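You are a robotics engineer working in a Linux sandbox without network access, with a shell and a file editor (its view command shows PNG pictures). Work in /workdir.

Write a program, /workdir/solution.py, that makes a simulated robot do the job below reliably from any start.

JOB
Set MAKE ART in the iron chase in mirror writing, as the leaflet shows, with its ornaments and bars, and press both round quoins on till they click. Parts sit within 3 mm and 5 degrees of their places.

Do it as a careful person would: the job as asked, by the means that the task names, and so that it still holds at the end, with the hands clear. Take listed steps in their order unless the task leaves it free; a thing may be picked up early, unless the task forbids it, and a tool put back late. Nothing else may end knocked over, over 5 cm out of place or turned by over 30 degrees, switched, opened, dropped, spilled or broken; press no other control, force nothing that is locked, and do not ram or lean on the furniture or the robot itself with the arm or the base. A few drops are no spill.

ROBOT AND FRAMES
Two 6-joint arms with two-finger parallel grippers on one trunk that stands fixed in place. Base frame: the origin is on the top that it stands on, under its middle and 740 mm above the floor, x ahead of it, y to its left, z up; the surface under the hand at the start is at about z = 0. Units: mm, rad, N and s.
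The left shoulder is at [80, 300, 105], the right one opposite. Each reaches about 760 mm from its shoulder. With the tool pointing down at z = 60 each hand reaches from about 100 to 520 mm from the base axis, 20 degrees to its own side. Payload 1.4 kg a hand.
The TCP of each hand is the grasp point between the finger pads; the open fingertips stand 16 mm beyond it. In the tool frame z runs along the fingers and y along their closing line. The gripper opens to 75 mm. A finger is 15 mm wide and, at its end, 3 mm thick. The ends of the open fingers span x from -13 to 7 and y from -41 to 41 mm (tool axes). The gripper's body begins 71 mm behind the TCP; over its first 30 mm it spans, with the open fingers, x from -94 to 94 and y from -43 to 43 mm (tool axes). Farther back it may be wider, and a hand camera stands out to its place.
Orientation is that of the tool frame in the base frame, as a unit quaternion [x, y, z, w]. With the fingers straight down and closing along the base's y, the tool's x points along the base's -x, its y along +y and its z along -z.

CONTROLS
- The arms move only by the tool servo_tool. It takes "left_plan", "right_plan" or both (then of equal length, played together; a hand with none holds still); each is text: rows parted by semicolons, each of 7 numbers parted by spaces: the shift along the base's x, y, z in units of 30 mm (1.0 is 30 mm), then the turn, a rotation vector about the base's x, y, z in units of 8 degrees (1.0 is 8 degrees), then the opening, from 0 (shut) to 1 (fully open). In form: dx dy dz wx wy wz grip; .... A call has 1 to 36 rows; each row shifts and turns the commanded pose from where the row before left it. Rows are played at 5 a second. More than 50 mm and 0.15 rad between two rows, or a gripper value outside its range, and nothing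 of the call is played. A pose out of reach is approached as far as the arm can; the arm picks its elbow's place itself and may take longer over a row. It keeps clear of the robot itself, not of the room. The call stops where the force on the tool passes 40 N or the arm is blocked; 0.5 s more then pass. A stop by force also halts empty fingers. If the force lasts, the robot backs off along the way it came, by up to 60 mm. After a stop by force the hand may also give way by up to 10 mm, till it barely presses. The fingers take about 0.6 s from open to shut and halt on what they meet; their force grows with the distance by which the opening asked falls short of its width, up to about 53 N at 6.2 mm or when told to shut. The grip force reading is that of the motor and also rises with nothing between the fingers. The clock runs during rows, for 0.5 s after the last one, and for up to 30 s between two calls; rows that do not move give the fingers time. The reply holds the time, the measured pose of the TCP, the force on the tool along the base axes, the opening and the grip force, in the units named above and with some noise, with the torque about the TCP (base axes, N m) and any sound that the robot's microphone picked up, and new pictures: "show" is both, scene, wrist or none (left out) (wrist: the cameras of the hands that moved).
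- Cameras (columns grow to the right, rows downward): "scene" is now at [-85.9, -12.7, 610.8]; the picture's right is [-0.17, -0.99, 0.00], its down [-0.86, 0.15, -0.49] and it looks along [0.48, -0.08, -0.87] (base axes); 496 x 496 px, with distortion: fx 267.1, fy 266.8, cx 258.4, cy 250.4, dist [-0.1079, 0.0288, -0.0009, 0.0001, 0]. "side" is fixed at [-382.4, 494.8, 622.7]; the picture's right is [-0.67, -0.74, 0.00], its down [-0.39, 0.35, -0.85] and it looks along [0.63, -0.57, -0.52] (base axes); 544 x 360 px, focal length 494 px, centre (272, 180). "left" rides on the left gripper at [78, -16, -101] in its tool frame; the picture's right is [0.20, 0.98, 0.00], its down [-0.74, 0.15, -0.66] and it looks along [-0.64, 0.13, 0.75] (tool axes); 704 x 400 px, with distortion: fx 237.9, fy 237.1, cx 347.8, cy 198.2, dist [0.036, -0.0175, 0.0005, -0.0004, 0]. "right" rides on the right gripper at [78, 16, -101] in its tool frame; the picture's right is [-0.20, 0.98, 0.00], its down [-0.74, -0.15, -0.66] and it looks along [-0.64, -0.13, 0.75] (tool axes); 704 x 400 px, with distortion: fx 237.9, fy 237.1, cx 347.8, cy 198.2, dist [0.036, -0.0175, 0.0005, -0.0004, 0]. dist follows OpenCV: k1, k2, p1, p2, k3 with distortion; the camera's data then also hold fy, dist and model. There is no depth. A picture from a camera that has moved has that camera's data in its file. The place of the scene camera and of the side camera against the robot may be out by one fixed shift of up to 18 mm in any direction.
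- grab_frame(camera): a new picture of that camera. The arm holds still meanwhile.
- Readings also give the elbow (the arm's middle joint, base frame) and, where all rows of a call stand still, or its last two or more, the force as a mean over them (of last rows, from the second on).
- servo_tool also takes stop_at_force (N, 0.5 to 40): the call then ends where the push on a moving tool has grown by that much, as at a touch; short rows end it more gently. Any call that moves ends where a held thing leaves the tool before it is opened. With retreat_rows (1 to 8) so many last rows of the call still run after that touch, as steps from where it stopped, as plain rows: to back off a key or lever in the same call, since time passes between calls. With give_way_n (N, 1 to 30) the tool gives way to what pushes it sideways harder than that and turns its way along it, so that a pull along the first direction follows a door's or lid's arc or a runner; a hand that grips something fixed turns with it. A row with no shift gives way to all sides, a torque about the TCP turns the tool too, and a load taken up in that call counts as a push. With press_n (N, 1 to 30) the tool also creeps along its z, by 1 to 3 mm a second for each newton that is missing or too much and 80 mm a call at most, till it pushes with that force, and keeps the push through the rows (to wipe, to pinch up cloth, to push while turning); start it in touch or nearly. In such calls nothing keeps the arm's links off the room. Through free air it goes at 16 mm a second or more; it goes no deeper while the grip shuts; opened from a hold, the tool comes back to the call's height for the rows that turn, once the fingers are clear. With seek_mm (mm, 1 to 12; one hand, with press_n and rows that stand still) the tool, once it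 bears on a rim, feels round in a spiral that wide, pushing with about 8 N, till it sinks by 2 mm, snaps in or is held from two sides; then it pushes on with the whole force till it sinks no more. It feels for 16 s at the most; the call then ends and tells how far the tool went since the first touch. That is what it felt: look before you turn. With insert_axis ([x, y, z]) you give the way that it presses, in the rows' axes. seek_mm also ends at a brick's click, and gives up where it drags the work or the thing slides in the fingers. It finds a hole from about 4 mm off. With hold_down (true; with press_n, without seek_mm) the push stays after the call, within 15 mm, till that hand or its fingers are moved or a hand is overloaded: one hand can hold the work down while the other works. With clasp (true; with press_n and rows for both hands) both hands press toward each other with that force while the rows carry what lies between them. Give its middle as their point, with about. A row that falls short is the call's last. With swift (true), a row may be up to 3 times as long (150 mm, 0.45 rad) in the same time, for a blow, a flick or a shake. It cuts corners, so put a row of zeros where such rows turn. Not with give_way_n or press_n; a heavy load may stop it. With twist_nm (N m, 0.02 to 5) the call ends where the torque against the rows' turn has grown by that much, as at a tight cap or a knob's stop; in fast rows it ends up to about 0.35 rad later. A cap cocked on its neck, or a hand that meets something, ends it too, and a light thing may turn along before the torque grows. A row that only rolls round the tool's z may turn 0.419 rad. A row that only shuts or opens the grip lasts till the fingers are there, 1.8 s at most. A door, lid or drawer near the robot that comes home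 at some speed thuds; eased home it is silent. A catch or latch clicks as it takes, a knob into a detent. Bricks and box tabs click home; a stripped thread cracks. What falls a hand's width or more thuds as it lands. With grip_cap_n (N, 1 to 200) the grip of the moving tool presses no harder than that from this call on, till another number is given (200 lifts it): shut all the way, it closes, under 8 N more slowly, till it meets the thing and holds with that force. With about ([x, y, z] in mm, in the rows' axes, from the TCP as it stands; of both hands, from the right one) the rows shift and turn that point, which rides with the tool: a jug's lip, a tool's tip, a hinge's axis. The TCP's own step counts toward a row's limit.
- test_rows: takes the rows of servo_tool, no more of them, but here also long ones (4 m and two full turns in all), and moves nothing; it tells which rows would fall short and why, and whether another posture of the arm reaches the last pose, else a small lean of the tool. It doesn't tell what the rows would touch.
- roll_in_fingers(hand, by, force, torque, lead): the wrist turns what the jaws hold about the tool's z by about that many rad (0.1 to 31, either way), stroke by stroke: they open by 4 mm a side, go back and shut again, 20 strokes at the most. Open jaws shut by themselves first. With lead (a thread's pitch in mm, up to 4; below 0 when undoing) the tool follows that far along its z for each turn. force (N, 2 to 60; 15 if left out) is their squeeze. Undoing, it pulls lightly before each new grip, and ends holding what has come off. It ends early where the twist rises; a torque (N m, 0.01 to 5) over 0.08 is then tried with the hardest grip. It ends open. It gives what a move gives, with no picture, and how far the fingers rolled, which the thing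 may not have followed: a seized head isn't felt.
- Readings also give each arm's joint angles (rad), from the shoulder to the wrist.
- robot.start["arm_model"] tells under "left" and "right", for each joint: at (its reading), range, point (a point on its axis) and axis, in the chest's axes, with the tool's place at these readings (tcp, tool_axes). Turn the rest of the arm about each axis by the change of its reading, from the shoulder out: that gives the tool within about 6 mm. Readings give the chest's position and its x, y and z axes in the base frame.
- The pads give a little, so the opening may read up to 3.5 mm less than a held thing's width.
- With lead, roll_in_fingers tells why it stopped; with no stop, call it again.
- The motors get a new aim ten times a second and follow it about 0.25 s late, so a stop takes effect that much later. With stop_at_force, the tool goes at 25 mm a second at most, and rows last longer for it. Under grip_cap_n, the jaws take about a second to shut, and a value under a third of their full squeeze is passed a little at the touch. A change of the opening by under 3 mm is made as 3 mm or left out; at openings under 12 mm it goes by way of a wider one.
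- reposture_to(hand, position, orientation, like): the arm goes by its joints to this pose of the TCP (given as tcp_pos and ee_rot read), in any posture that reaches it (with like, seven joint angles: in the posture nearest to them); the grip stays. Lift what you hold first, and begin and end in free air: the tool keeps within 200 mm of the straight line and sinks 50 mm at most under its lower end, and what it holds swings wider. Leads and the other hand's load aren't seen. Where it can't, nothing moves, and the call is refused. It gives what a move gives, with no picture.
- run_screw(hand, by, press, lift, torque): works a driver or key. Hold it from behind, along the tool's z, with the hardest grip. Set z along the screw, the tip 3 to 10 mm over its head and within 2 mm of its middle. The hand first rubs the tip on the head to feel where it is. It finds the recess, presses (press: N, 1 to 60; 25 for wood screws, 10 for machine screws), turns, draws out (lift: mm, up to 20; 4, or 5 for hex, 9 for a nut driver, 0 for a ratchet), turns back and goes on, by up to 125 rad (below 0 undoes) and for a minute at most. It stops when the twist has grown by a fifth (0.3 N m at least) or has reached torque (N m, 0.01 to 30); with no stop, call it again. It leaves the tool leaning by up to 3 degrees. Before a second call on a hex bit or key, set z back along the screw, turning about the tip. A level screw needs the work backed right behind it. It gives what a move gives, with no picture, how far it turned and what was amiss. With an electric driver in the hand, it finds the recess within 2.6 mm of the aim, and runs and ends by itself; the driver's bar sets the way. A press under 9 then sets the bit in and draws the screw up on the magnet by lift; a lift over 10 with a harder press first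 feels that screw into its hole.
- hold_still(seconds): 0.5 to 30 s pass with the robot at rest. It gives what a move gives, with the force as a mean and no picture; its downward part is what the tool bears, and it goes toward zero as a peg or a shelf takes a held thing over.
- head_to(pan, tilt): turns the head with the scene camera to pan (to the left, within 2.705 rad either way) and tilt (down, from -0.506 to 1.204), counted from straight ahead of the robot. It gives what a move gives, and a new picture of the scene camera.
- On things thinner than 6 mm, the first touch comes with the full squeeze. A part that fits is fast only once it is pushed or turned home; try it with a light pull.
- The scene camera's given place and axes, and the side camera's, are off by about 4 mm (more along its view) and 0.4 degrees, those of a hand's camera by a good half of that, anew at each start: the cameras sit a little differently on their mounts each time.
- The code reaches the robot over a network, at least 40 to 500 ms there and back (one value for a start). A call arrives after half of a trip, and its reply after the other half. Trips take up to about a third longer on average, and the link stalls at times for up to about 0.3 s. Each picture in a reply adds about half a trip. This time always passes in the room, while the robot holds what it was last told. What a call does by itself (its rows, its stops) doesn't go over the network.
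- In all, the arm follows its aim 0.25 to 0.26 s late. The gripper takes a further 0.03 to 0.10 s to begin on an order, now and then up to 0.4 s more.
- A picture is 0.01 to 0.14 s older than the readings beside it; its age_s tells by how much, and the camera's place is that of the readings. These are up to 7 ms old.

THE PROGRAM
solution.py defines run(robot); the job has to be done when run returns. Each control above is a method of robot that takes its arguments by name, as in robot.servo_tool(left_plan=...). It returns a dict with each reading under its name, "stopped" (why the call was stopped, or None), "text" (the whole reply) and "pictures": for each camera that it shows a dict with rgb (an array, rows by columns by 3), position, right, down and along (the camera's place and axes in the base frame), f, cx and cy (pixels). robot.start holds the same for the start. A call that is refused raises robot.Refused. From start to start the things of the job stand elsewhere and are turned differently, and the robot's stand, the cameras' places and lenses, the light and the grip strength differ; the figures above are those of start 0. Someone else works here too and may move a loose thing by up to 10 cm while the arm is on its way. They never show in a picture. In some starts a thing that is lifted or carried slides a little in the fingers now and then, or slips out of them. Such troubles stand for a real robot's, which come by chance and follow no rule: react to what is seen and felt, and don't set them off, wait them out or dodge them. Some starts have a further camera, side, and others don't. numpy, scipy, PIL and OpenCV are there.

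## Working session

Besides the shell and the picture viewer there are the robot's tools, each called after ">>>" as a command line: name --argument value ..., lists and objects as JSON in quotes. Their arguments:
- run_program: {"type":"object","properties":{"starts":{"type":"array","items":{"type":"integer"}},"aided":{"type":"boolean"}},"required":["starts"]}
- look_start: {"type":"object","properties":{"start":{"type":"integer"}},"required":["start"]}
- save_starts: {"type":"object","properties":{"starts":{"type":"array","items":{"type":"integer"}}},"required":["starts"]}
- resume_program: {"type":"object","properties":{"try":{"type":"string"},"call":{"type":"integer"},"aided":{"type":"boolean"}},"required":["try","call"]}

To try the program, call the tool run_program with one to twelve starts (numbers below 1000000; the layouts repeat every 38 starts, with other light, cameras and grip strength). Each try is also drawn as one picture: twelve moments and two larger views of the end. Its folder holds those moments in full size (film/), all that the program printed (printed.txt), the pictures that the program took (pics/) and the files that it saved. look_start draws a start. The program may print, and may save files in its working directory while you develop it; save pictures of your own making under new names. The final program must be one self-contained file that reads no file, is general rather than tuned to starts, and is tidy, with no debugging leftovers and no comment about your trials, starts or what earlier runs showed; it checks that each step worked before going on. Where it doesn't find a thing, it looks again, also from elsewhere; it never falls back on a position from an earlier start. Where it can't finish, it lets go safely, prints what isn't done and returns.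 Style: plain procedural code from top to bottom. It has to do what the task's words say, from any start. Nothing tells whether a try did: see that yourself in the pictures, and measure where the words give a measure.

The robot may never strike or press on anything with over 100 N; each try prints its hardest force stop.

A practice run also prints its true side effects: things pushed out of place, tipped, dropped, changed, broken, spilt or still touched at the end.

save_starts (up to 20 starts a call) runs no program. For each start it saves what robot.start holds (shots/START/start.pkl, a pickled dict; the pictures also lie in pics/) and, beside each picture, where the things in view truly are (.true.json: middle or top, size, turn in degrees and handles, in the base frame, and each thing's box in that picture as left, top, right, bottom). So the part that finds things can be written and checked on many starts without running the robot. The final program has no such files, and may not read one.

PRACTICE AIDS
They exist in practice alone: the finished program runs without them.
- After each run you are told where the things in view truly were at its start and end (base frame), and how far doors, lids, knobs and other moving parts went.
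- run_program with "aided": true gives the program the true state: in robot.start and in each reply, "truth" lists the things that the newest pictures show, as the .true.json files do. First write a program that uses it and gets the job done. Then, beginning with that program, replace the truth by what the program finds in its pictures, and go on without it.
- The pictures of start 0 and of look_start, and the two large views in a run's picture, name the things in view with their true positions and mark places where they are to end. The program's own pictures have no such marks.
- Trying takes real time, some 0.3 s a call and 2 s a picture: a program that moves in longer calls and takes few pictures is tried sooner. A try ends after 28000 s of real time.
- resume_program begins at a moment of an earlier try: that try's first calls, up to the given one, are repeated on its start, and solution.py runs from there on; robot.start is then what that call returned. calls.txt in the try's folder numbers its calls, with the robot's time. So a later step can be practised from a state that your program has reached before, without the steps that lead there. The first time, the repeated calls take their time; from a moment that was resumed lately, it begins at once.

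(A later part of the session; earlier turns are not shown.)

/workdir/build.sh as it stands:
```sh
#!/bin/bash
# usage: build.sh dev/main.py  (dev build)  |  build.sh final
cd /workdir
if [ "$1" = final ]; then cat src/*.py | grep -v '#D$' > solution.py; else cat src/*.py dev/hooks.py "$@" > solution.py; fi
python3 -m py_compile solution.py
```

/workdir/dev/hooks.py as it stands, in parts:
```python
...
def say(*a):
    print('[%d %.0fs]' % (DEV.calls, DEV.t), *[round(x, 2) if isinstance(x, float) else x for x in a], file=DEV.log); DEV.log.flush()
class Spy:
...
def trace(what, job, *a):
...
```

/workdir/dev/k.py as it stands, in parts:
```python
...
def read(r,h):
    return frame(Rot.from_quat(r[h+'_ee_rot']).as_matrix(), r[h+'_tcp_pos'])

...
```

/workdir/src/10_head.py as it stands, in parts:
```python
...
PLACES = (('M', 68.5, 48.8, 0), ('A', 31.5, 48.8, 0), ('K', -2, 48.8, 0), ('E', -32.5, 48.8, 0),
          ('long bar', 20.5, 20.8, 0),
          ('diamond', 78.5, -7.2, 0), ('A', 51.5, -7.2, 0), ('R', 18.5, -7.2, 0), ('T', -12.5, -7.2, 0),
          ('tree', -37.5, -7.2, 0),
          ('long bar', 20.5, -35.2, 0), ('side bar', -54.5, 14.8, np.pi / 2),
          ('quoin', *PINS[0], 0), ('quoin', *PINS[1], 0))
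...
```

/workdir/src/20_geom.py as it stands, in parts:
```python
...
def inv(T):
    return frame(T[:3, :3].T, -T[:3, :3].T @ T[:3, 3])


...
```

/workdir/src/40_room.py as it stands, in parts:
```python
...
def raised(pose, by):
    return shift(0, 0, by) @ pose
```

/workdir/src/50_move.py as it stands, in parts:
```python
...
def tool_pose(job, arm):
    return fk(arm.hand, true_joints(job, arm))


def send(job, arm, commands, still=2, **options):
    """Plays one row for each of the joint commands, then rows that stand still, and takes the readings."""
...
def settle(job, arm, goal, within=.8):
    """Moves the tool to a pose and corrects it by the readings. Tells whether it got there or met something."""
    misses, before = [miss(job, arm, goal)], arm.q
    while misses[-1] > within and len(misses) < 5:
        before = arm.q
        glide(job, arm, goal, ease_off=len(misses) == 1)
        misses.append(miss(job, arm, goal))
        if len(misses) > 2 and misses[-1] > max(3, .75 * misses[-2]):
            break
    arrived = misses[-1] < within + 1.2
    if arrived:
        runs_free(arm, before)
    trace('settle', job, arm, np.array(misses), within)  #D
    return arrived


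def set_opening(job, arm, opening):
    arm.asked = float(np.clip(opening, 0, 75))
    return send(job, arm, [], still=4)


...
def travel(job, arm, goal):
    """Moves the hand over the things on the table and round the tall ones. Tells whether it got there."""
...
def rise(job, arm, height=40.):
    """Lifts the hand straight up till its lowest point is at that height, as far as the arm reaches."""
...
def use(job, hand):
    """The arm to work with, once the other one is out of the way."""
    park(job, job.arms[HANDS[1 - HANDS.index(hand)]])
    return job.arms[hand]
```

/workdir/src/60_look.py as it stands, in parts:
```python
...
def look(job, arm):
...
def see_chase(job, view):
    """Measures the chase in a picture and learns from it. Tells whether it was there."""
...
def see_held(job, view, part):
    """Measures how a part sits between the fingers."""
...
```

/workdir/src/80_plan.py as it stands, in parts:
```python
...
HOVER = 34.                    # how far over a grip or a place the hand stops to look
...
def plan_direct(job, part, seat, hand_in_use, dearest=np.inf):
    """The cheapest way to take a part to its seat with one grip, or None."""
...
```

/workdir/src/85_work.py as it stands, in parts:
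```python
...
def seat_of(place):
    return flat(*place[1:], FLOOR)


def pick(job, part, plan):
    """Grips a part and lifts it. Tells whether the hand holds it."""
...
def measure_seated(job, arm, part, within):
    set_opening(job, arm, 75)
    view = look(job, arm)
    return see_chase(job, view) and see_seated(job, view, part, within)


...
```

```bash
cd /workdir && ls runs/010_start29 && wc runs/010_start29/trace.txt && tail -n 110 runs/010_start29/trace.txt | cut -c1-210
```

```text
calls.txt
film
film.png
pics
printed.txt
solution.py
state_0028.pkl
state_0088.pkl
state_0101.pkl
trace.txt
views.pkl
  213  4501 22957 runs/010_start29/trace.txt
[51 112s]  look #18 right
[51 112s]  fit chase share 0.93 179 d [-0.94 -0.35 -0.5  -2.33  1.15 -1.62] sd [0.15 0.24 0.17 3.06 2.65 2.01] at [303.25 -90.3   -0.5 ] -89.68
[51 112s]  fit M share 0.84 129 d [-0.03 -0.05  0.39 40.34 -2.12  4.22] sd [0.19 0.42 0.44 9.04 7.56 5.76] at [ 350.43 -151.98    6.73] -89.41
[51 112s] low [ 0.5   0.69  2.35  0.05 -0.    0.  ]
[52 114s]   send right [ 348.27 -151.55   27.  ] lag [ 4. 21. 25. -7.  8. -7.] sl [ 0.7  1.5  1.3 -1.2  1.3 -1.1] F [1.78, -0.57, 6.17] open 39.3 53.9
[53 116s]   send right [ 348.6  -151.09   27.12] lag [ 5. 22. 25. -6.  7. -4.] sl [ 0.8  1.6  1.3 -1.   1.1 -0.6] F [0.44, 0.22, 0.2] open 45.2 0.1
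[54 118s]   send right [ 344.29 -152.62   49.49] lag [  4. -16.  -7.   4.   4.  -4.] sl [ 0.6 -1.6 -1.9  0.3  0.7 -0.7] F [0.15, -0.25, -2.09] open 45.2 0.0
[55 119s]   send right [ 348.95 -150.96   54.46] lag [  3. -16.  -5.  -4.  -3.  -2.] sl [ 0.4 -1.6 -1.8 -0.8 -0.4 -0.4] F [-1.05, -0.67, -1.92] open 45.2 0.0
[55 119s]  settle [27.31  6.9   0.39] 4.0
[56 121s]   send right [ 349.61 -150.49   55.07] lag [  3. -16.  -3.  -4.  -4.  -3.] sl [ 0.5 -1.  -0.7 -1.  -1.2 -0.4] F [0.87, 0.04, -1.34] open 74.9 0.0
[57 122s]   send right [ 349.7  -150.45   55.24] lag [  4. -16.  -2.  -5.  -4.  -3.] sl [ 0.5 -1.  -0.7 -1.1 -1.2 -0.4] F [0.68, -0.07, -1.34] open 74.9 0.0
[57 122s]  look #19 right
[57 122s]  fit chase share 1.0 226 d [-0.15  0.2  -0.35 -0.75 -0.85 -1.91] sd [0.13 0.19 0.18 3.11 2.44 1.7 ] at [304.05 -90.81  -0.35] -89.68
[57 122s]  fit M share 0.76 177 d [ 0.21  1.52  0.05 -0.12  0.05 11.96] sd [0.09 0.19 0.22 2.97 2.81 5.26] at [ 351.71 -152.26    4.76] -88.98
[57 122s] gaps M True [6.79 1.48] 0.69
[57 122s]  travel right 14.5 8.0 0
[58 124s]   send right [ 351.54 -122.37   58.44] lag [ 3.  7. -5.  3.  9. -8.] sl [ 0.3  0.9 -0.9  0.   0.8 -1.1] F [-3.56, -2.13, -0.97] open 0.0 41.3
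[59 124s]   send right [ 351.54 -122.37   58.44] lag [ 3.  7. -5.  3.  9. -8.] sl [ 1.  1. -1.  1.  1. -1.] F [-2.98, -2.11, -0.76] open 0.0 41.4
[59 124s]  look #20 right
[59 124s]  fit chase share 0.93 214 d [-0.47 -0.73  0.63 -0.89  1.76  0.26] sd [0.17 0.19 0.16 3.15 2.96 1.84] at [303.13 -90.48   0.63] -89.56
[60 126s]   send right [ 352.19 -121.24   46.46] lag [ -7.   4.  18. -13.   8.  -2.] sl [-1.   0.7  1.2 -1.3  0.8 -0.2] F [0.01, 0.24, 1.38] open 0.0 41.0
[60 126s]  settle [11.93  0.95] 1.2
[61 128s]   send right [ 353.52 -121.98   32.43] lag [ -5.   2.  20. -11.   6.   4.] sl [-0.6  0.9  1.3 -0.7  0.7 -0.1] F [-0.92, 0.26, 1.6] open 0.0 41.7
[61 128s]  settle [14.05  1.17] 1.2
[62 130s]   send right [ 352.19 -136.23   34.46] lag [-11.  -9.  14.  -1. -13.   5.] sl [-2.3  0.1  0.4  0.4 -2.2  1.1] F [3.23, 4.17, 1.04] open 0.0 41.6
[62 130s] pushed 0 6.79 [ 0.3  -2.26 -2.03 -0.01 -0.01 -0.  ] 9.05
[63 132s]   send right [ 352.   -129.22   34.21] lag [ 7.  5.  2. -3. -8. -9.] sl [ 1.6  1.3 -0.8  0.1 -1.4 -0.9] F [-4.32, -3.22, -0.72] open 0.0 41.7
[64 134s]   send right [ 349.64 -129.86   53.11] lag [  5. -13. -14.   7.  -7.  -4.] sl [ 1.2 -0.2 -2.4  1.6 -1.3 -0.2] F [1.14, -0.12, -2.1] open 0.0 41.4
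[64 134s]  settle [19.8   2.63] 4.0
[65 136s]   send right [ 349.49 -130.25   53.21] lag [  5. -12. -14.   6.  -5.  -4.] sl [-1.1 -1.  -1.   0.8 -0.7 -1. ] F [-0.22, -0.36, -1.84] open 74.9 0.0
[66 137s]   send right [ 349.49 -130.25   53.31] lag [  5. -12. -14.   6.  -5.  -4.] sl [-1.1 -1.  -1.   0.8 -0.7 -1. ] F [-0.1, -0.44, -1.73] open 74.9 0.0
[66 137s]  look #21 right
[66 137s]  fit chase share 0.96 201 d [-0.05 -0.94  0.01 -2.27 -0.08 -2.42] sd [0.16 0.2  0.17 3.28 2.84 2.3 ] at [303.06 -90.73   0.01] -89.71
[66 137s]  fit M share 0.92 181 d [  0.69   0.28   0.02   0.22  -0.06 -18.51] sd [0.13 0.2  0.23 2.97 2.89 6.83] at [ 351.05 -159.62    4.93] -90.09
[66 137s] gaps M True [-0.68  1.19] -0.37
[66 137s]  travel right 10.14 8.0 0
[67 141s]   send right [ 321.15 -154.18   59.47] lag [  1. -17.  16. -10.  -0.   8.] sl [-1.9 -1.4  2.  -1.4  0.   0.7] F [3.71, 2.45, 0.56] open 0.0 37.1
[68 142s]   send right [ 321.19 -154.15   59.79] lag [ -0. -19.  17. -11.   2.   6.] sl [ 0.7 -1.1  1.1 -1.2 -0.6  0.8] F [3.1, 1.71, 0.4] open 0.0 36.9
[68 142s]  look #22 right
[68 142s]  fit chase share 0.94 259 d [ 0.58  2.04 -0.44  2.42 -0.34  1.64] sd [0.13 0.12 0.2  3.74 2.87 1.44] at [305.37 -91.27  -0.44] -89.6
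[69 144s]   send right [ 321.46 -159.49   45.83] lag [ -4.   8.  12. -14.   7.   0.] sl [-0.2  1.1  0.6 -1.6  0.2 -0.1] F [-0.36, 0.61, 1.75] open 0.0 36.6
[70 146s]   send right [ 322.83 -158.85   44.92] lag [ 2. 10. -7. -9. -1. -4.] sl [ 1.3  1.2 -1.3 -0.9 -1.1 -0.8] F [-2.82, -2.74, -0.59] open 0.0 37.2
[70 146s]  settle [14.89  1.92  0.89] 1.2
[71 147s]   send right [ 322.72 -158.67   32.19] lag [  5.   9.  14. -14.  -2.  -5.] sl [ 1.6  1.   1.1 -1.7 -1.2 -1. ] F [0.19, -0.39, 1.84] open 0.0 36.5
[71 147s]  settle [13.26  0.65] 1.2
[72 149s]   send right [ 330.4  -159.9    32.58] lag [ -5.  13.  -7. -19.  -6.   8.] sl [-1.2  1.4 -1.1 -1.7 -1.5  0.8] F [-4.6, -1.04, 0.43] open 0.0 36.3
[72 149s] pushed 1 1.19 [ 1.58 -1.24 -0.89 -0.02  0.01 -0.  ] 2.44
[73 151s]   send right [ 324.02 -158.32   30.65] lag [  6. -13.   9.  -8.  -5.  -8.] sl [ 1.2 -0.9  0.6 -0.1 -1.3 -1.5] F [4.27, 1.97, -0.08] open 0.0 36.8
[74 153s]   send right [ 322.89 -157.71   54.03] lag [  2. -13.  -7.  -1.  -4.  -2.] sl [ 0.4 -0.8 -1.   0.9 -1.3 -0.6] F [0.45, -0.1, -2.45] open 0.0 36.6
[74 153s]  settle [23.38  1.31] 4.0
[75 154s]   send right [ 322.64 -157.65   55.84] lag [ 4. -5. -8. -2. -5. -1.] sl [ 1.4 -0.4 -1.1  0.9 -1.2 -0.5] F [0.54, -0.11, -1.39] open 74.9 0.1
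[76 155s]   send right [ 322.68 -157.61   55.98] lag [ 4. -5. -8. -2. -5. -1.] sl [ 1.3 -0.4 -1.1  0.9 -1.2 -0.4] F [-0.03, -0.37, -1.7] open 74.9 0.0
[76 155s]  look #23 right
[76 155s]  fit chase share 0.92 218 d [-0.05  0.66 -0.67  0.34  1.14 -0.61] sd [0.15 0.13 0.19 3.65 2.88 1.5 ] at [305.02 -90.82  -0.67] -89.64
[76 155s]  fit M share 0.78 137 d [-2.14  0.74  0.01 -0.09 -0.38  2.04] sd [0.2  0.15 0.24 2.94 2.94 6.54] at [ 355.11 -157.46    4.36] -89.89
[76 155s] gaps M True [ 1.45 -0.75] -0.26
[76 155s]  travel right 13.4 8.0 0
[77 160s]   send right [ 359.16 -128.67   58.31] lag [ -1.   5.   3.  -4.  -3. -11.] sl [ 0.2  0.5  0.   0.5 -0.8 -1.9] F [-1.92, -0.5, -0.35] open 0.0 39.3
[78 161s]   send right [ 359.16 -128.67   58.31] lag [ -1.   5.   3.  -4.  -3. -11.] sl [-1.  1. -1.  1. -1. -1.] F [-2.2, -0.48, -0.04] open 0.0 39.0
[78 161s]  look #24 right
[78 161s]  fit chase share 0.97 203 d [-0.46 -1.02  0.44 -0.04  0.22  0.71] sd [0.17 0.18 0.19 3.34 2.85 2.03] at [303.95 -90.29   0.44] -89.59
[79 163s]   send right [ 354.58 -127.59   44.64] lag [ 6.  9. 11. -9. -4. -8.] sl [ 0.6  1.4 -0.3  0.3 -1.1 -0.7] F [0.97, -0.04, 1.55] open 0.0 39.4
[80 164s]   send right [ 354.25 -127.35   45.2 ] lag [ 5. 12. -5. -0. -3. -7.] sl [ 0.3  1.6 -1.8  1.6 -1.  -0.5] F [-2.65, -2.33, -0.4] open 0.0 39.4
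[81 166s]   send right [ 356.04 -126.37   46.25] lag [-1.  9. -0. -1. -5.  4.] sl [-1.   1.3 -1.4  1.4 -1.3  1.1] F [-4.04, -2.06, -0.73] open 0.0 38.5
[81 166s]  settle [12.49  2.06  1.84  1.06] 1.2
[82 168s]   send right [ 355.39 -127.01   31.21] lag [ -3.   7.  15. -11.  -3.   4.] sl [-1.4  0.8  0.6 -0.4 -0.7  1.1] F [-0.09, 0.4, 1.87] open 0.0 38.8
[83 169s]   send right [ 354.9  -127.24   31.87] lag [ -3. -17.   1.  -4.  -4.   3.] sl [-1.5 -1.1 -0.8  0.6 -0.9  1. ] F [-0.43, 0.09, -1.76] open 0.0 38.9
[83 169s]  settle [13.91  1.25  0.95] 1.2
[84 171s]   send right [ 354.79 -135.38   32.26] lag [-12. -11.  11.  -4.  -9.  13.] sl [-3.  -0.5  0.   1.  -1.7  2.3] F [3.8, 3.99, 0.77] open 0.0 39.0
[84 171s] pushed 0 1.45 [ 0.92 -1.59  0.12 -0.01 -0.01  0.  ] 3.04
[85 172s]   send right [ 353.69 -127.67   32.43] lag [ 4. 13. -9. -0. -8. -2.] sl [ 0.6  1.4 -2.   1.6 -1.5  0.2] F [-3.72, -2.69, -0.59] open 0.0 38.9
[86 174s]   send right [ 352.25 -128.28   52.02] lag [  4. -10. -13.   5.  -6.  -3.] sl [ 0.7 -0.4 -2.4  2.4 -1.1  0. ] F [-0.32, -0.04, -2.57] open 0.0 39.2
[86 174s]  settle [21.58  2.53] 4.0
[87 176s]   send right [ 352.77 -128.53   53.21] lag [ 2. -9. -9.  2. -0. -1.] sl [ 0.3 -0.9 -0.6  0.5 -0.2  0.3] F [-0.07, -0.58, -1.72] open 74.9 0.0
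[88 177s]   send right [ 352.77 -128.53   53.21] lag [ 2. -9. -9.  2. -0. -1.] sl [ 0.3 -0.9 -0.6  0.5 -0.2  0.3] F [-0.38, -0.65, -1.85] open 74.9 0.1
[88 177s]  look #25 right
[88 177s]  fit chase share 0.96 200 d [ 0.48 -1.   -0.1  -1.49 -1.68 -0.3 ] sd [0.16 0.19 0.16 3.14 2.82 2.2 ] at [303.63 -90.96  -0.1 ] -89.61
[88 177s]  fit M share 0.88 168 d [ 0.69  0.81  0.02  0.24 -0.16 -5.76] sd [0.14 0.22 0.23 2.97 2.91 6.82] at [ 354.44 -159.8     4.96] -90.2
[88 177s] gaps M True [-0.69 -1.56] -0.59
[88 177s] STATE ('A', 31.5, 48.8, 0)
[88 177s] PLAN ('A', 31.5, 48.8, 0) right 0.28 42 62 1.63
[88 177s]  settle [2.81] 4.0
[89 179s]   send right [ 352.85 -128.09   54.91] lag [ 5. -9. -3. -4. -3. -4.] sl [ 0.9 -1.   0.  -0.4 -0.6 -0. ] F [-0.03, -0.31, -1.45] open 61.9 0.0
[89 179s]  travel right 13.71 8.0 0
[90 182s]   send right [370.28  69.11  60.09] lag [ 11.   9.   1.   1. -16. -13.] sl [ 2.1  0.5  0.4  0.4 -2.6 -1.3] F [-4.12, -5.89, -1.7] open 61.9 0.1
[91 183s]   send right [370.26  69.17  59.61] lag [ 10.  10.  -1.   3. -14. -12.] sl [ 0.8  1.1 -1.2  1.2 -0.7 -0.9] F [-3.77, -5.64, -1.44] open 61.9 0.0
[91 183s]  look #26 right
[91 183s]  fit A share 0.9 149 d [ 0.88 -3.42  2.09  0.36  0.38 -0.6 ] sd [0.39 0.16 0.44 5.86 5.71 8.64] at [372.34  70.51   2.09] 159.97
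[92 185s]   send right [367.85  72.18  46.45] lag [  7.  14.  11.  -6. -13. -12.] sl [ 0.3  1.4 -0.  -0.1 -0.5 -0.8] F [1.77, 1.16, 2.08] open 61.9 0.2
[92 185s]  settle [13.63  1.12] 1.5
[93 187s]   send right [365.78  70.82  23.27] lag [-4. 13. -1. -7. -2. -5.] sl [-1.4  1.  -0.1 -1.1  0.7 -0.1] F [-1.52, -1.47, 0.29] open 61.9 0.0
[94 188s]   send right [369.77  72.12  26.07] lag [-2. 11. -4. -8. -2.  7.] sl [-1.1  0.8 -0.5 -1.2  0.7  1.6] F [-5.18, -5.6, -1.92] open 61.9 0.1
[94 188s]  settle [20.23  4.51  0.94] 1.0
[95 190s]   send right [370.09  72.24  25.53] lag [-2. 12. -6. -4. -1.  7.] sl [-1.1  1.1 -1.2 -0.5  0.8  1. ] F [0.28, 1.3, 1.22] open 41.1 54.1
[96 192s]   send right [368.69  70.39  66.53] lag [ 7.  8.  2. -4. -1.  5.] sl [ 1.   0.8 -0.4 -0.5  0.9  0.7] F [-5.4, -7.59, -3.0] open 41.1 53.7
[96 192s]  settle [40.74  1.48] 4.0
[97 193s]   send right [368.69  70.39  66.53] lag [ 7.  8.  2. -4. -1.  5.] sl [ 1.   1.  -1.   1.   0.9  1. ] F [-3.77, -5.42, -1.88] open 41.1 53.9
[97 193s]  look #27 right
[97 193s]  fit A share 0.83 104 d [  0.81   0.1    1.09  -3.53 -29.43  -0.95] sd [0.6  0.19 0.46 7.04 8.67 7.51] at [370.61  69.43  43.64] 160.2
[97 193s]  travel right 12.01 8.0 0
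[98 199s]   send right [ 343.48 -123.65   59.11] lag [ -4. -10.   6. -10.  10.   6.] sl [-1.5 -0.5 -0.6  0.2  2.5  1.2] F [3.72, 2.92, 0.59] open 41.1 53.7
[99 199s]   send right [ 343.48 -123.65   59.11] lag [ -4. -10.   6. -10.  10.   6.] sl [-1. -1.  1. -1.  1.  1.] F [2.46, 2.23, 0.57] open 41.1 53.3
[99 199s]  look #28 right
[99 199s]  fit chase share 0.91 253 d [-1.42  1.51 -0.57  2.68  0.14 -0.26] sd [0.16 0.14 0.13 2.74 1.39 1.5 ] at [305.35 -89.41  -0.57] -89.63
[99 199s]  fit A share 0.92 113 d [ 1.14 -0.03  0.93 -2.3   4.3  -2.56] sd [0.43 0.19 0.32 6.94 6.99 7.66] at [ 343.31 -122.2    37.22] -89.8
[100 201s]   send right [ 347.35 -120.18   51.17] lag [  8.   3.  11. -17.   7.   2.] sl [ 1.6  0.1  1.6 -2.   0.7  0.4] F [0.02, -0.89, 0.9] open 41.1 54.4
[101 203s]   send right [ 346.42 -118.51   49.47] lag [  5. -17.  10. -13.  -2.  -7.] sl [ 1.1 -1.6  1.4 -1.4 -0.8 -0.8] F [2.86, 0.37, -0.38] open 41.1 53.5
[101 203s]  settle [8.82 1.68 3.1 ] 0.8
[101 203s] GIVEUP blocked
[101 203s] STATE end
```

```bash
cd /workdir && sed -n 24,32p runs/010_start29/calls.txt | cut -c1-200 && grep -n "STATE\|belief" runs/010_start29/trace.txt | cut -c1-250 && python3 - <<'E'
import re
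s=open('src/50_move.py').read()
s=s.replace("arrived = misses[-1] < within + 1.2","arrived = misses[-1] < within + 3")
open('src/50_move.py','w').write(s)
E
cat >> dev/hooks.py <<'E'
def load_job(robot, path):
    job = Record(robot=robot, **pickle.load(open(path, 'rb')))
    return job
E
cat > dev/e2.py <<'E'
def run(robot):
    robot = Spy(robot)
    job = load_job(robot, '/workdir/runs/010_start29/state_0028.pkl')
    try: work(job)
    except GiveUp as e: print('GIVEUP', e); say('GIVEUP', e)
    trace('state', job, 'end')
def work(job):
    hand = 'right'
    for n, pl in enumerate(PLACES[12:]):
        trace('state', job, pl)
        seat = seat_of(pl)
        plans = [(p, plan_direct(job, p, seat, hand)) for p in job.parts if p.kind == pl[0] and p.seat is None]
        plans = [x for x in plans if x[1]]
        if not plans: say('NO PLAN', pl); continue
        part, plan = min(plans, key=lambda x: x[1].cost)
        arm = use(job, plan.arm.hand); say('PLAN', pl, arm.hand, plan.grip.lean, plan.grip.width, plan.opening, plan.cost)
        rise(job, arm)
        if not pick(job, part, plan): say('PICK FAILED'); break
        seat = plan.seat
        travel(job, arm, raised(job.chase @ seat @ inv(part.in_hand), HOVER))
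        for height in (24, 16):
            view = look(job, arm); see_chase(job, view); see_held(job, view, part)
            goal = job.chase @ seat @ inv(part.in_hand)
            settle(job, arm, raised(goal, height))
        def rep(s):
            view = look(job, arm); see_chase(job, view); see_held(job, view, part)
            say(s, (inv(job.chase) @ tool_pose(job, arm) @ part.in_hand)[:3, 3] - seat[:3, 3])
        rep('HOVER')
        trace('state', job, 'hover')
        if n == 0:
            r = send(job, arm, [], still=10, press_n=10, insert_axis=[0, 0, -1]); say(r['text']); rep('PRESS10')
            r = send(job, arm, [], still=10, press_n=20, insert_axis=[0, 0, -1]); say(r['text']); rep('PRESS20')
            r = send(job, arm, [], still=10, press_n=30, insert_axis=[0, 0, -1]); say(r['text']); rep('PRESS30')
        else:
            r = send(job, arm, [], still=10, press_n=25, seek_mm=4, insert_axis=[0, 0, -1]); say(r['text']); rep('SEEK')
        set_opening(job, arm, 36)
        arm.load, part.held, part.seat = None, False, seat
        rise(job, arm, 38)
        measure_seated(job, arm, part, 2.)
E
./build.sh dev/e2.py
```

```text
24 63.7 s servo_tool
25 67.8 s servo_tool
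26 68.7 s servo_tool
27 71.5 s servo_tool
28 72.4 s servo_tool
29 74.3 s servo_tool
30 78.0 s servo_tool
31 78.9 s servo_tool
32 80.7 s servo_tool
33:[17 40s] belief [  4.22  11.46 -12.93  32.08  21.13  -5.34   0.     0.     0.     0.     0.     0.  ] [303.28 -92.98  -1.56]
61:[28 72s] belief [ 6.51  8.62 -8.03 30.99 21.13 -8.04 -2.35 -1.46 -5.36  8.62 25.94 13.51] [303.93 -91.62  -1.56]
62:[28 72s] STATE ('M', 68.5, 48.8, 0)
183:[88 177s] STATE ('A', 31.5, 48.8, 0)
213:[101 203s] STATE end
```

>>> resume_program --try "010_start29" --call 28 --aided true

```text
start 29: the program ran to its end; ended at 192 s after 64 calls; force stops 1, the hardest at 40 N; side effects: none; picture: runs/011_start29/film.png
truly, at the start (base frame, mm): iron chase middle [305.0, -94.0, 8.0], turned -90.0 degrees; letter m block middle [79.0, -126.0, 12.0], turned -57.0 degrees; letter a block middle [372.0, 67.0, 12.0], turned 160.0 degrees; letter k block middle [129.0, -42.0, 12.0], turned -70.0 degrees; letter e block middle [153.0, 311.0, 12.0], turned -16.0 degrees; diamond ornament block middle [257.0, 78.0, 12.0], turned 173.0 degrees; letter a block middle [368.0, 184.0, 12.0], turned -75.0 degrees; letter r block middle [133.0, 168.0, 12.0], turned -86.0 degrees; letter t block middle [318.0, 325.0, 12.0], turned 75.0 degrees; tree ornament block middle [294.0, 221.0, 12.0], turned -31.0 degrees; long spacing bar middle [405.0, -225.0, 7.0], turned 5.0 degrees; long spacing bar middle [173.0, -339.0, 7.0], turned -76.0 degrees; side bar middle [362.0, -291.0, 7.0], turned -152.0 degrees; round quoin middle [163.0, -176.0, 10.0], turned -60.0 degrees; round quoin middle [310.0, -449.0, 10.0], turned 150.0 degrees; ink tin middle [634.0, 370.0, 28.0], turned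 0.0 degrees
truly, at the end (base frame, mm): iron chase middle [305.0, -94.0, 8.0], turned -90.0 degrees; letter m block middle [79.0, -126.0, 12.0], turned -57.0 degrees; letter a block middle [372.0, 67.0, 12.0], turned 160.0 degrees; letter k block middle [129.0, -42.0, 12.0], turned -70.0 degrees; letter e block middle [153.0, 311.0, 12.0], turned -16.0 degrees; diamond ornament block middle [257.0, 78.0, 12.0], turned 173.0 degrees; letter a block middle [368.0, 184.0, 12.0], turned -75.0 degrees; letter r block middle [133.0, 168.0, 12.0], turned -86.0 degrees; letter t block middle [318.0, 325.0, 12.0], turned 75.0 degrees; tree ornament block middle [294.0, 221.0, 12.0], turned -31.0 degrees; long spacing bar middle [405.0, -225.0, 7.0], turned 5.0 degrees; long spacing bar middle [173.0, -339.0, 7.0], turned -76.0 degrees; side bar middle [362.0, -291.0, 7.0], turned -152.0 degrees; round quoin middle [322.0, -29.0, 19.0], turned -104.0 degrees; round quoin middle [248.0, -115.0, 16.0], turned -90.0 degrees; leaflet middle [596.0, -101.0, 133.0], turned -91.0 degrees
```

```bash
cd /workdir && grep -v "^left_\|^chest\|^head\|joint\|elbow\|ee_rot" runs/011_start29/trace.txt | cut -c1-330; cat runs/011_start29/printed.txt | head
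```

```text
[0 0s] STATE ('quoin', -75.5, 14.2, 0)
[0 0s] PLAN ('quoin', -75.5, 14.2, 0) right 0.0 26 46 0.0
[1 74s]   send right [306.18 -20.47 121.89] lag [ 3.  8. -1. -1.  2.  8.] sl [ 0.6  1.1 -1.3  1.2  1.   0.4] F [-1.18, -2.31, -0.99] open 46.0 0.0
[1 74s]  travel right 23.79 8.0 0
[2 78s]   send right [ 163.   -175.48   55.19] lag [ -5. -11.   6.  15.   1.  19.] sl [-1.1 -0.5 -0.5  3.6  0.9  2.1] F [1.84, 1.56, 1.13] open 46.0 0.0
[3 79s]   send right [ 163.05 -175.38   55.48] lag [ -5. -13.   7.  14.   1.  20.] sl [ 1.  -1.2  1.1 -1.1  0.9  1. ] F [1.6, 1.51, 0.78] open 46.0 0.0
[3 79s]  look #1 right
[3 79s]  fit quoin share 0.7 49 d [-2.82  1.    0.88 -0.12 -0.    1.28] sd [ 0.77  0.27  1.08  6.45  6.51 66.77] at [ 162.45 -173.06    0.88] -59.93
[4 81s]   send right [ 161.94 -178.03   44.67] lag [ 3.  2. 10. -9. -1. -4.] sl [ 2.8  0.1  1.3 -4.5  0.6 -2.3] F [-1.1, 0.27, 1.51] open 46.0 0.0
[5 82s]   send right [ 164.34 -174.02   45.06] lag [ 5. -6.  8. -8. -8. -9.] sl [ 3.1 -0.6  1.2 -4.3 -0.6 -3. ] F [0.8, 1.12, 1.07] open 46.0 0.1
[5 82s]  settle [10.7   4.71  0.74] 1.5
[6 84s]   send right [ 163.12 -176.56   23.02] lag [  9.  11.   2.  -9.  -8. -12.] sl [ 1.9  0.4  0.4 -1.2 -1.1 -1.5] F [-0.35, 0.63, 1.94] open 46.0 0.1
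[7 85s]   send right [ 164.19 -174.01   24.72] lag [  8. -11.  -9.  -6.  -5.  -5.] sl [ 1.7 -1.5 -0.7 -0.8 -0.6 -0.5] F [0.88, -1.22, -1.36] open 46.0 0.0
[7 85s]  settle [20.19  3.33  0.6 ] 1.0
[8 87s]   send right [ 164.29 -173.93   24.71] lag [  7.  -8. -10.  -5.  -4.  -4.] sl [ 0.7 -0.7 -1.1 -0.8 -0.7 -0.8] F [0.02, -0.88, -0.72] open 24.7 54.5
[9 90s]   send right [ 163.02 -174.26   64.5 ] lag [ -3.  -1. -16.  11.   6.   7.] sl [-1.5 -0.1 -1.7  1.4  0.7  0.7] F [-0.49, 0.97, -2.64] open 24.7 54.1
[9 90s]  settle [40.18  0.75] 4.0
[10 90s]   send right [ 163.27 -174.47   64.59] lag [ -5.   2. -18.  11.   8.   7.] sl [-1.4 -0.8 -1.1  1.1  1.3  1. ] F [-0.38, 0.56, -2.17] open 24.7 53.9
[10 90s]  look #2 right
[10 90s]  fit quoin share 0.44 17 d [-0.11 -0.02  0.01  0.03 -0.84  0.  ] sd [ 0.99  0.48  1.03 14.41 27.31 10.  ] at [ 161.67 -172.95   40.77] -59.52
[10 90s]  fit quoin share 0.77 30 d [ -0.28  -0.07  -0.64  28.7  -71.36   0.05] sd [ 2.29  0.79  2.08 16.92 31.56 10.  ] at [ 161.53 -172.82   40.12] -59.54
[10 90s]  travel right 23.67 8.0 0
[11 94s]   send right [320.09 -20.32  59.28] lag [  1.   3.  -9.   8.   4. -10.] sl [-0.1 -0.7 -0.3  0.7  0.7 -1.4] F [-4.03, -4.06, -2.5] open 24.7 54.0
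[12 95s]   send right [320.19 -20.32  59.28] lag [  1.   3.  -9.   8.   4. -10.] sl [-1.  1. -1.  1.  1. -1.] F [-2.65, -3.59, -1.73] open 24.7 54.0
[12 95s]  look #3 right
[12 95s]  fit chase share 1.0 203 d [-1.08  0.17  0.87  0.62  2.2  -1.28] sd [0.21 0.12 0.17 3.14 3.06 1.92] at [304.09 -90.54   0.87] -89.52
[12 95s]  fit quoin share 0.72 28 d [ -0.05  -0.07  -0.43   5.39 -11.58   0.  ] sd [ 0.95  0.4   0.88 10.91 16.49 10.  ] at [318.26 -16.75  34.43] -89.5
[13 96s]   send right [319.56 -19.59  52.47] lag [  2. -30.  19. -13.   3.  -9.] sl [-0.7 -1.8  1.8 -2.1  0.9 -0.9] F [2.5, 4.26, 0.07] open 24.7 54.6
[14 98s]   send right [318.57 -20.49  55.17] lag [ 10. -24.  12. -12.   2.  -6.] sl [ 1.1 -1.3  1.1 -1.9  0.7 -0.4] F [4.09, 3.65, -0.29] open 24.7 54.1
[15 99s]   send right [319.69 -16.7   55.73] lag [  7.   8. -11.  -1.   3.   5.] sl [ 0.4  1.4 -1.2 -0.4  0.9  1.1] F [-3.07, -4.54, -1.97] open 24.7 54.0
[16 101s]   send right [318.54 -17.94  53.55] lag [ -2.   5. -10.   9.   3.   4.] sl [-1.6  1.2 -1.1  1.1  0.8  1. ] F [-2.91, -3.05, -1.71] open 24.7 53.9
[16 101s]  settle [4.89 2.07 1.62 2.96 1.78] 0.8
[17 102s]   send right [318.54 -17.94  53.55] lag [ -2.   5. -10.   9.   3.   4.] sl [-1.   1.  -1.   1.   0.8  1. ] F [-2.5, -2.76, -1.43] open 24.7 54.2
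[17 102s]  look #4 right
[17 102s]  fit chase share 0.99 197 d [-0.9   0.56  0.51  1.63  1.85 -0.69] sd [0.22 0.13 0.16 3.01 3.03 1.91] at [304.39 -90.57   0.51] -89.53
[17 102s]  fit quoin share 0.74 29 d [-0.01  0.03 -0.05  1.25 -3.92  0.  ] sd [ 0.95  0.4   0.88 10.84 16.16 10.  ] at [316.56 -13.82  28.81] -89.47
[18 103s]   send right [317.58 -19.72  45.85] lag [-6.  6.  5. -6.  3.  2.] sl [-1.8  1.1  0.5 -1.2  0.8  0.7] F [0.26, 2.06, 1.59] open 24.7 54.2
[19 105s]   send right [319.29 -19.3   45.06] lag [-6.  0. -5. -9.  3.  2.] sl [-1.9  0.6 -0.5 -1.6  0.8  0.6] F [-3.76, -3.55, -2.17] open 24.7 53.9
[20 106s]   send right [319.74 -19.16  44.03] lag [ -6. -24.   8.  -6.   2.   2.] sl [-1.9 -1.4  0.8 -1.1  0.7  0.7] F [2.76, 3.98, -0.41] open 24.7 53.8
[21 108s]   send right [318.38 -22.93  45.28] lag [ -2. -21.   0.   3.   1.  -1.] sl [-1.  -1.2  0.   0.1  0.5  0.3] F [1.71, 2.51, -1.23] open 24.7 54.0
[21 108s]  settle [7.44 2.   1.19 2.21 3.94] 0.8
[22 108s]   send right [318.49 -22.92  45.37] lag [ -2. -22.   1.   3.   1.  -1.] sl [-0.9 -1.2  0.1  0.1  0.5  0.3] F [1.19, 2.44, -1.11] open 24.7 53.5
[22 108s]  look #5 right
[22 108s]  fit chase share 0.99 197 d [-0.84  0.2  -0.02  1.2   1.74 -1.64] sd [0.24 0.12 0.15 2.87 2.81 1.85] at [303.85 -90.54  -0.02] -89.64
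[22 108s]  fit quoin share 0.72 28 d [ 0.02  0.06  0.05 -0.03 -0.58  0.  ] sd [ 0.96  0.4   0.89 10.83 16.02 10.  ] at [316.46 -19.    20.76] -89.75
[22 108s] HOVER [ 3.82 -0.91 15.64]
[22 108s] STATE hover
[23 111s]   send right [318.02 -23.58  38.56] lag [ -2. -10. -43.  51.   1.   0.] sl [-1.  -0.2 -4.3  7.   0.6  0.4] F [1.78, 3.42, 5.63] open 24.7 53.9
[23 111s] t: 111.1
right_tcp_pos: [321.7, -25.9, 38.2]
right_wrist_force: [1.1, 2.4, 8.0]
right_mean force: [1.78, 3.42, 5.63]
right_ft_torque: [0.0, 0.07, 0.03]
right_opening: 24.7
right_grip_force: 53.9
[24 112s]   send right [318.07 -23.51  38.65] lag [ -2. -10. -43.  51.   1.  -0.] sl [-1.  -0.3 -4.3  7.   0.6  0.4] F [1.33, 2.67, 7.9] open 24.7 54.5
[24 112s]  look #6 right
[24 112s]  fit chase share 0.99 195 d [-0.8   0.3  -0.77  1.86  0.8  -1.4 ] sd [0.25 0.12 0.14 2.81 2.72 1.89] at [303.73 -90.62  -0.77] -89.67
[24 112s]  fit quoin share 0.72 29 d [ 0.02  0.05  0.15 -1.39  2.37 -0.  ] sd [ 0.95  0.4   0.89 10.84 16.01 10.  ] at [316.28 -19.39  14.33] -89.82
[24 112s] PRESS10 [ 4.08 -0.94  9.91]
[25 115s]   send right [317.8  -24.03  37.13] lag [ -3.  12. -82.  94.   3.   9.] sl [-1.2  1.6 -8.2 13.1  0.9  1.7] F [-0.06, 1.63, 16.24] open 24.7 54.0
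[25 115s] t: 114.8
right_tcp_pos: [321.5, -25.9, 36.7]
right_wrist_force: [-1.1, -0.3, 17.4]
right_mean force: [-0.06, 1.63, 16.24]
right_ft_torque: [0.12, 0.14, 0.04]
right_opening: 24.7
right_grip_force: 54.0
[26 116s]   send right [317.85 -23.97  37.22] lag [ -3.  12. -82.  94.   3.   9.] sl [-1.2  1.6 -8.1 13.1  0.9  1.6] F [-1.08, 0.44, 17.63] open 24.7 54.0
[26 116s]  look #7 right
[26 116s]  fit chase share 0.99 196 d [-0.68  0.3  -1.82  2.32  0.09 -1.55] sd [0.26 0.13 0.14 2.79 2.66 1.86] at [303.45 -90.85  -1.82] -89.73
[26 116s]  fit quoin share 0.72 29 d [-0.03  0.    0.    0.11 -1.02 -0.  ] sd [ 0.95  0.4   0.89 10.75 15.57 10.  ] at [316.51 -19.35  13.06] -90.36
[26 116s] PRESS20 [ 3.8  -0.48  9.65]
[27 118s]   send right [317.39 -24.56  35.51] lag [  -3.   24. -107.  121.    4.   13.] sl [ -1.2   2.6 -10.6  17.    1.    2.3] F [-3.19, -1.39, 25.69] open 24.7 53.9
[27 118s] t: 118.5
right_tcp_pos: [321.4, -26.2, 34.9]
right_wrist_force: [-3.6, -3.0, 27.0]
right_mean force: [-3.19, -1.39, 25.69]
right_ft_torque: [0.19, 0.31, 0.09]
right_opening: 24.7
right_grip_force: 53.9
[28 119s]   send right [317.46 -24.43  35.5 ] lag [  -3.   25. -108.  124.    4.   13.] sl [ -1.2   2.7 -10.8  17.4   1.    2.2] F [-3.87, -2.75, 27.85] open 24.7 54.2
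[28 119s]  look #8 right
[28 119s]  fit chase share 0.99 196 d [-0.28 -0.2  -3.03  0.92 -2.22 -0.82] sd [0.27 0.14 0.16 2.88 2.73 1.92] at [302.66 -91.4   -3.03] -89.74
[28 119s]  fit quoin share 0.72 29 d [-0.02  0.02 -0.05 -0.37 -0.64 -0.  ] sd [ 0.96  0.41  0.89 10.88 15.97 10.  ] at [316.58 -19.41  11.45] -90.62
[28 119s] PRESS30 [3.43 0.19 9.33]
[29 122s]   send right [317.55 -24.81  39.  ] lag [  -5.   32. -105.  118.    6.   13.] sl [ -1.5   3.3 -10.5  16.6   1.3   2.3] F [0.22, 0.11, 0.91] open 35.6 0.1
[30 123s] TEXT servo_tool stopped in row 2 (right hand): the force on the tool passed its limit at 40 N (the readings are from after the stop); the commanded pose is now the measured one ['stopped in row 2 (right hand): the force on the tool passed its limit at 40 N (the readings are from after the stop); the commanded pose is n
[30 123s]   send right [321.52 -20.92  27.45] lag [  -4.  -38. -100.  149.    8.    6.] sl [-1.4 -2.6 -9.9 20.9  1.6  1.2] F None open 35.6 0.1
[31 125s]   send right [316.39 -25.85  51.5 ] lag [  3. -15. -19.  13.   3.  -2.] sl [ 0.6 -1.3 -1.9  1.8  0.5 -0.3] F [-0.63, -0.44, -2.39] open 35.6 0.0
[32 126s]   send right [318.04 -23.71  57.85] lag [  2. -20.  -3.  -1.   3.  -2.] sl [ 0.4 -1.7 -0.3 -0.1  0.5 -0.3] F [-0.67, -1.12, -2.28] open 35.6 0.1
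[32 126s]  settle [16.62 28.74  4.43  2.54] 4.0
[33 128s]   send right [317.86 -23.43  58.01] lag [  2. -20.  -2.  -2.   1.  -4.] sl [ 0.5 -1.  -0.9  0.9  0.1 -0.5] F [-0.24, 0.1, -1.75] open 74.6 0.1
[34 129s]   send right [317.86 -23.43  58.08] lag [  2. -20.  -2.  -2.   1.  -4.] sl [ 0.5 -1.  -0.9  0.8  0.1 -0.5] F [-0.01, -0.03, -1.51] open 74.6 0.1
[34 129s]  look #9 right
[34 129s]  fit chase share 1.0 206 d [-0.46  0.35  0.53  1.02  2.15 -0.7 ] sd [0.24 0.12 0.15 3.08 2.79 1.83] at [303.05 -91.34   0.53] -89.75
[34 129s]  fit quoin share 0.32 22 d [ 6.97  2.13 -0.08 -0.09  0.12 -0.01] sd [ 0.49  0.3   0.25  3.    3.   92.31] at [318.95 -22.82   5.55] -89.76
[34 129s] STATE ('quoin', 20.5, -56.8, 0)
[34 129s] PLAN ('quoin', 20.5, -56.8, 0) right 0.0 26 46 0.0
[35 131s]   send right [318.15 -23.49  58.54] lag [  1. -19.  -1.  -1.   3.  -3.] sl [ 0.2 -0.9 -0.8  0.9  0.4 -0.4] F [1.18, 1.18, -0.76] open 45.5 0.0
[35 131s]  travel right 20.69 8.0 0
[36 139s]   send right [ 321.68 -428.27   56.74] lag [  4. -11.  -0.  20.  -5. -10.] sl [ 0.9 -0.2 -0.7  3.9 -0.8 -1.4] F None open 45.5 0.1
[37 140s]   send right [ 309.16 -448.58   56.62] lag [  1. -11.  -0.  14.  -4. -10.] sl [ 0.3 -0.2 -0.7  3.  -0.6 -1.5] F [1.7, -0.45, -0.41] open 45.5 0.0
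[38 141s]   send right [ 309.16 -448.58   56.62] lag [  1. -11.  -0.  14.  -4. -10.] sl [-1. -1.  1. -1. -1. -1.] F [2.4, -0.97, 0.03] open 45.5 0.1
[38 141s]  look #10 right
[38 141s]  fit quoin share 0.61 43 d [ 2.48 -1.56 -0.57 -0.19  0.64  0.17] sd [ 0.31  0.6   1.08  6.13  6.16 66.75] at [ 308.63 -446.41   -0.57] 150.01
[39 143s]   send right [ 307.53 -444.32   43.24] lag [10. 12. -3.  8. -4. -8.] sl [ 0.9  0.9  0.7 -1.8 -1.  -0.7] F [-1.01, -0.3, 0.98] open 45.5 0.1
[40 144s]   send right [ 308.03 -444.33   41.85] lag [  9.   9. -21.   5.  -3.  -7.] sl [ 0.8  0.7 -1.  -2.2 -0.9 -0.5] F [-2.61, 0.74, -0.94] open 45.5 0.1
[41 146s]   send right [ 310.81 -445.38   44.46] lag [  2. -11. -14.   2.   5.   5.] sl [-0.9 -1.  -0.4 -2.6  0.4  1.2] F [0.78, 0.67, -1.85] open 45.5 0.0
[42 147s]   send right [ 310.32 -445.29   44.44] lag [-1. -8. -1.  3. -4.  6.] sl [-1.5 -0.8  1.  -2.5 -1.1  1.4] F [2.89, -1.97, 0.45] open 45.5 0.1
[42 147s]  settle [13.66  2.07  2.27  1.82  1.44] 1.5
[43 149s]   send right [ 308.65 -447.04   22.66] lag [-2. 11. -1.  7. -3.  1.] sl [ 0.7  0.6  1.  -0.4 -0.8  0.2] F [0.68, 0.56, 1.7] open 45.5 0.2
[44 151s]   send right [ 308.09 -446.23   22.31] lag [  7. -11.  -3.  18.  -4.  -7.] sl [ 2.8 -1.3  0.8  1.1 -1.  -0.9] F [2.78, -2.34, -0.54] open 45.5 0.0
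[45 152s]   send right [ 309.02 -445.15   23.45] lag [  7.  -8. -22.  18.  -1.  -2.] sl [ 2.8 -1.  -1.1  1.1 -0.5 -0.2] F [-0.51, -1.14, -2.04] open 45.5 0.1
[45 152s]  settle [21.04  2.2   2.03  0.35] 1.0
[46 154s]   send right [ 309.18 -445.84   24.03] lag [  7.  -8. -19.  16.   1.  -3.] sl [ 1.1 -1.  -0.7  0.7 -0.1 -1.1] F [0.61, -1.06, -0.54] open 24.7 53.5
[47 156s]   send right [ 309.31 -445.72   61.93] lag [  8. -12. -22.  22.   9.   2.] sl [ 1.2 -1.4 -1.   1.6  1.1 -0.4] F [-0.41, 0.75, -3.32] open 24.7 53.7
[47 156s]  settle [39.41  1.63] 4.0
[48 157s]   send right [ 309.39 -445.78   62.01] lag [  8. -13. -22.  21.   9.   2.] sl [ 1. -1. -1.  1.  1.  1.] F [0.29, 0.26, -2.56] open 24.7 54.2
[48 157s]  look #11 right
[48 157s]  fit quoin share 0.57 23 d [ 0.05 -0.53 -0.43  1.75  0.41 -0.  ] sd [ 0.29  0.93  0.96 23.68  9.4  10.  ] at [ 308.95 -446.42   37.57] 150.68
[48 157s]  travel right 21.99 8.0 0
[49 162s]   send right [ 243.3  -111.31   64.15] lag [  7.   8. -22.  15.  -4.   6.] sl [ 0.9  0.7 -1.   0.2 -1.   1.5] F [-1.15, -1.34, -0.96] open 24.7 54.8
[50 163s]   send right [ 243.3  -111.21   64.15] lag [  7.   8. -21.  15.  -4.   6.] sl [ 0.9  1.  -1.   1.   1.   1. ] F [-1.13, -1.83, -1.21] open 24.7 54.0
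[50 163s]  look #12 right
[50 163s]  fit chase share 0.93 308 d [-0.35 -1.03 -0.56 -5.62 -0.18  0.36] sd [0.13 0.12 0.14 2.13 2.93 1.34] at [301.57 -91.48  -0.56] -89.71
[50 163s]  fit quoin share 0.8 33 d [  0.08   0.24  -0.01 -10.57   0.49   0.01] sd [ 0.26  0.91  0.93 17.2   8.99 10.  ] at [ 244.36 -110.71   39.79] -90.02
[51 165s]   send right [ 245.25 -112.54   54.04] lag [ 8. 12. -3.  3. -9.  2.] sl [ 1.1  1.3  0.9 -0.8  0.1  0.6] F [0.81, -0.43, 1.36] open 24.7 53.6
[52 166s]   send right [ 244.95 -112.14   52.91] lag [ 8. 15. -8.  9.  0. -7.] sl [ 1.   1.5  0.4  0.1  1.6 -0.9] F [0.3, 0.51, 1.21] open 24.7 53.6
[53 168s]   send right [ 243.87 -111.92   51.38] lag [  7.   8. -21.  16.   0.  -7.] sl [ 1.   1.  -1.   1.1  1.6 -0.8] F [-1.7, -1.75, -1.67] open 24.7 54.5
[54 170s]   send right [ 245.13 -111.25   53.73] lag [  7. -14. -18.  14.   2.  -7.] sl [ 1.  -0.9 -0.6  0.8  1.9 -0.8] F [0.62, -0.1, -2.39] open 24.7 53.7
[54 170s]  settle [11.    1.6   1.03  1.99  1.15] 0.8
[55 170s]   send right [ 245.02 -111.04   53.84] lag [  8. -13. -19.  15.   1.  -8.] sl [ 1.1 -0.9 -1.1  1.   0.8 -0.9] F [0.13, -0.36, -2.72] open 24.7 54.2
[55 170s]  look #13 right
[55 170s]  fit chase share 0.94 309 d [-0.03 -1.   -0.72 -6.95  0.45 -1.5 ] sd [0.14 0.11 0.13 1.91 2.7  1.33] at [301.67 -91.32  -0.72] -89.87
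[55 170s]  fit quoin share 0.85 35 d [ 0.06 -0.04  0.   -1.49  0.12  0.  ] sd [ 0.26  0.9   0.92 17.05  9.01 10.  ] at [ 246.47 -110.78   29.5 ] -89.78
[56 172s]   send right [ 243.84 -111.85   45.39] lag [ 6. 17. -7.  8.  2. -6.] sl [ 0.7  1.6  0.   0.   1.  -0.7] F [0.14, -0.11, 0.68] open 24.7 54.1
[56 172s]  settle [8.83 0.6 ] 0.8
[57 173s]   send right [ 243.73 -111.86   45.33] lag [ 6. 17. -8.  9.  2. -6.] sl [ 1.   1.   1.  -1.   1.  -0.7] F [0.22, 0.17, 0.8] open 24.7 54.0
[57 173s]  look #14 right
[57 173s]  fit chase share 0.93 282 d [-0.24 -0.28 -0.63 -3.96  0.18 -2.57] sd [0.15 0.12 0.14 2.35 2.9  1.45] at [302.52 -90.71  -0.63] -89.97
[57 173s]  fit quoin share 0.8 33 d [ 0.02 -0.01  0.01 -0.61 -0.29  0.  ] sd [ 0.26  0.9   0.92 17.02  8.99 10.  ] at [ 245.12 -111.82   20.96] -89.81
[57 173s] HOVER [ 0.77 -0.88 16.3 ]
[57 173s] STATE hover
[58 183s] TEXT servo_tool stopped in row 10 (right hand): it sank and bears again, or is held from two sides; the commanded pose is now the measured one ['the right tool went since the first touch: [0.6, 0.3, -4.4]', 'stopped in row 10 (right hand): it sank and bears again, or is held from two sides; the commanded pose is now th
[58 183s]   send right [ 245.56 -110.84   32.59] lag [ -0. -33.  -8.  30.  14.  -4.] sl [-0.4 -3.1  1.   2.   2.9 -0.3] F [1.18, -1.1, 9.24] open 24.7 53.8
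[58 183s] t: 183.2
right_tcp_pos: [248.0, -112.8, 29.7]
right_wrist_force: [-0.3, 0.2, -0.3]
right_mean force: [1.18, -1.1, 9.24]
right_ft_torque: [-0.02, 0.05, 0.0]
right_opening: 24.7
right_grip_force: 53.8
the right tool went since the first touch: [0.6, 0.3, -4.4]
stops so far: 1, the hardest at 40 N
stopped in row 10 (right hand): it sank and bears again, or is held from two sides; the commanded pose is now the measured one
[59 184s]   send right [ 245.62 -110.68   32.42] lag [-1.  1. -0.  1.  1.  1.] sl [-0.2  0.1 -0.   0.2  0.2  0.1] F [0.18, -0.37, 0.51] open 24.7 54.1
[59 184s]  look #15 right
[59 184s]  fit chase share 0.94 264 d [-0.18  0.2  -0.06 -2.99  1.68 -2.01] sd [0.15 0.11 0.12 2.1  2.71 1.42] at [303.12 -90.54  -0.06] -89.94
[59 184s]  fit quoin share 0.85 35 d [ 0.02  0.15 -0.22 -9.84  0.14  0.  ] sd [ 0.26  0.86  0.87 16.48  9.   10.  ] at [ 246.69 -111.53    7.75] -89.61
[59 184s] SEEK [0.4  0.33 2.7 ]
[60 186s]   send right [ 245.49 -110.69   32.27] lag [-1.  1. -1.  2.  1.  1.] sl [-0.3  0.1 -0.1  0.2  0.2  0.2] F [-0.03, -0.74, 0.53] open 35.6 0.1
[61 188s]   send right [ 246.65 -109.42   50.56] lag [  1. -20. -15.  23.  -0.  -1.] sl [ 0.1 -1.6 -1.5  3.3 -0.1 -0.1] F [0.37, -0.2, -1.8] open 35.6 0.1
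[62 189s]   send right [ 244.57 -111.48   55.45] lag [ -0. -14. -18.  21.   1.   0.] sl [-0.  -1.1 -1.8  3.   0.2  0. ] F [0.29, 0.36, -2.3] open 35.6 0.0
[62 189s]  settle [22.26  4.34  1.52] 4.0
[63 191s]   send right [ 244.5  -111.53   56.46] lag [ -1. -15. -14.  15.   1.   1.] sl [-0.3 -1.1 -0.6  0.2  0.2  0.2] F [-0.31, -0.8, -1.97] open 74.6 0.1
[64 192s]   send right [ 244.37 -111.36   56.24] lag [ -0. -14. -15.  17.  -0.   0.] sl [-0.  -1.  -0.7  0.4 -0.   0. ] F [-0.4, -0.49, -1.64] open 74.6 0.1
[64 192s]  look #16 right
[64 192s]  fit chase share 0.93 299 d [ 0.25 -0.78 -0.66 -6.32  1.62 -0.05] sd [0.14 0.11 0.13 1.52 2.79 1.41] at [302.17 -90.95  -0.66] -89.83
[64 192s]  fit quoin share 0.87 58 d [ 0.38  1.72  0.03  0.1   0.05 -0.02] sd [ 0.17  0.26  0.25  2.99  2.99 92.31] at [ 247.39 -111.8     4.74] -89.84
[64 192s] STATE end
```

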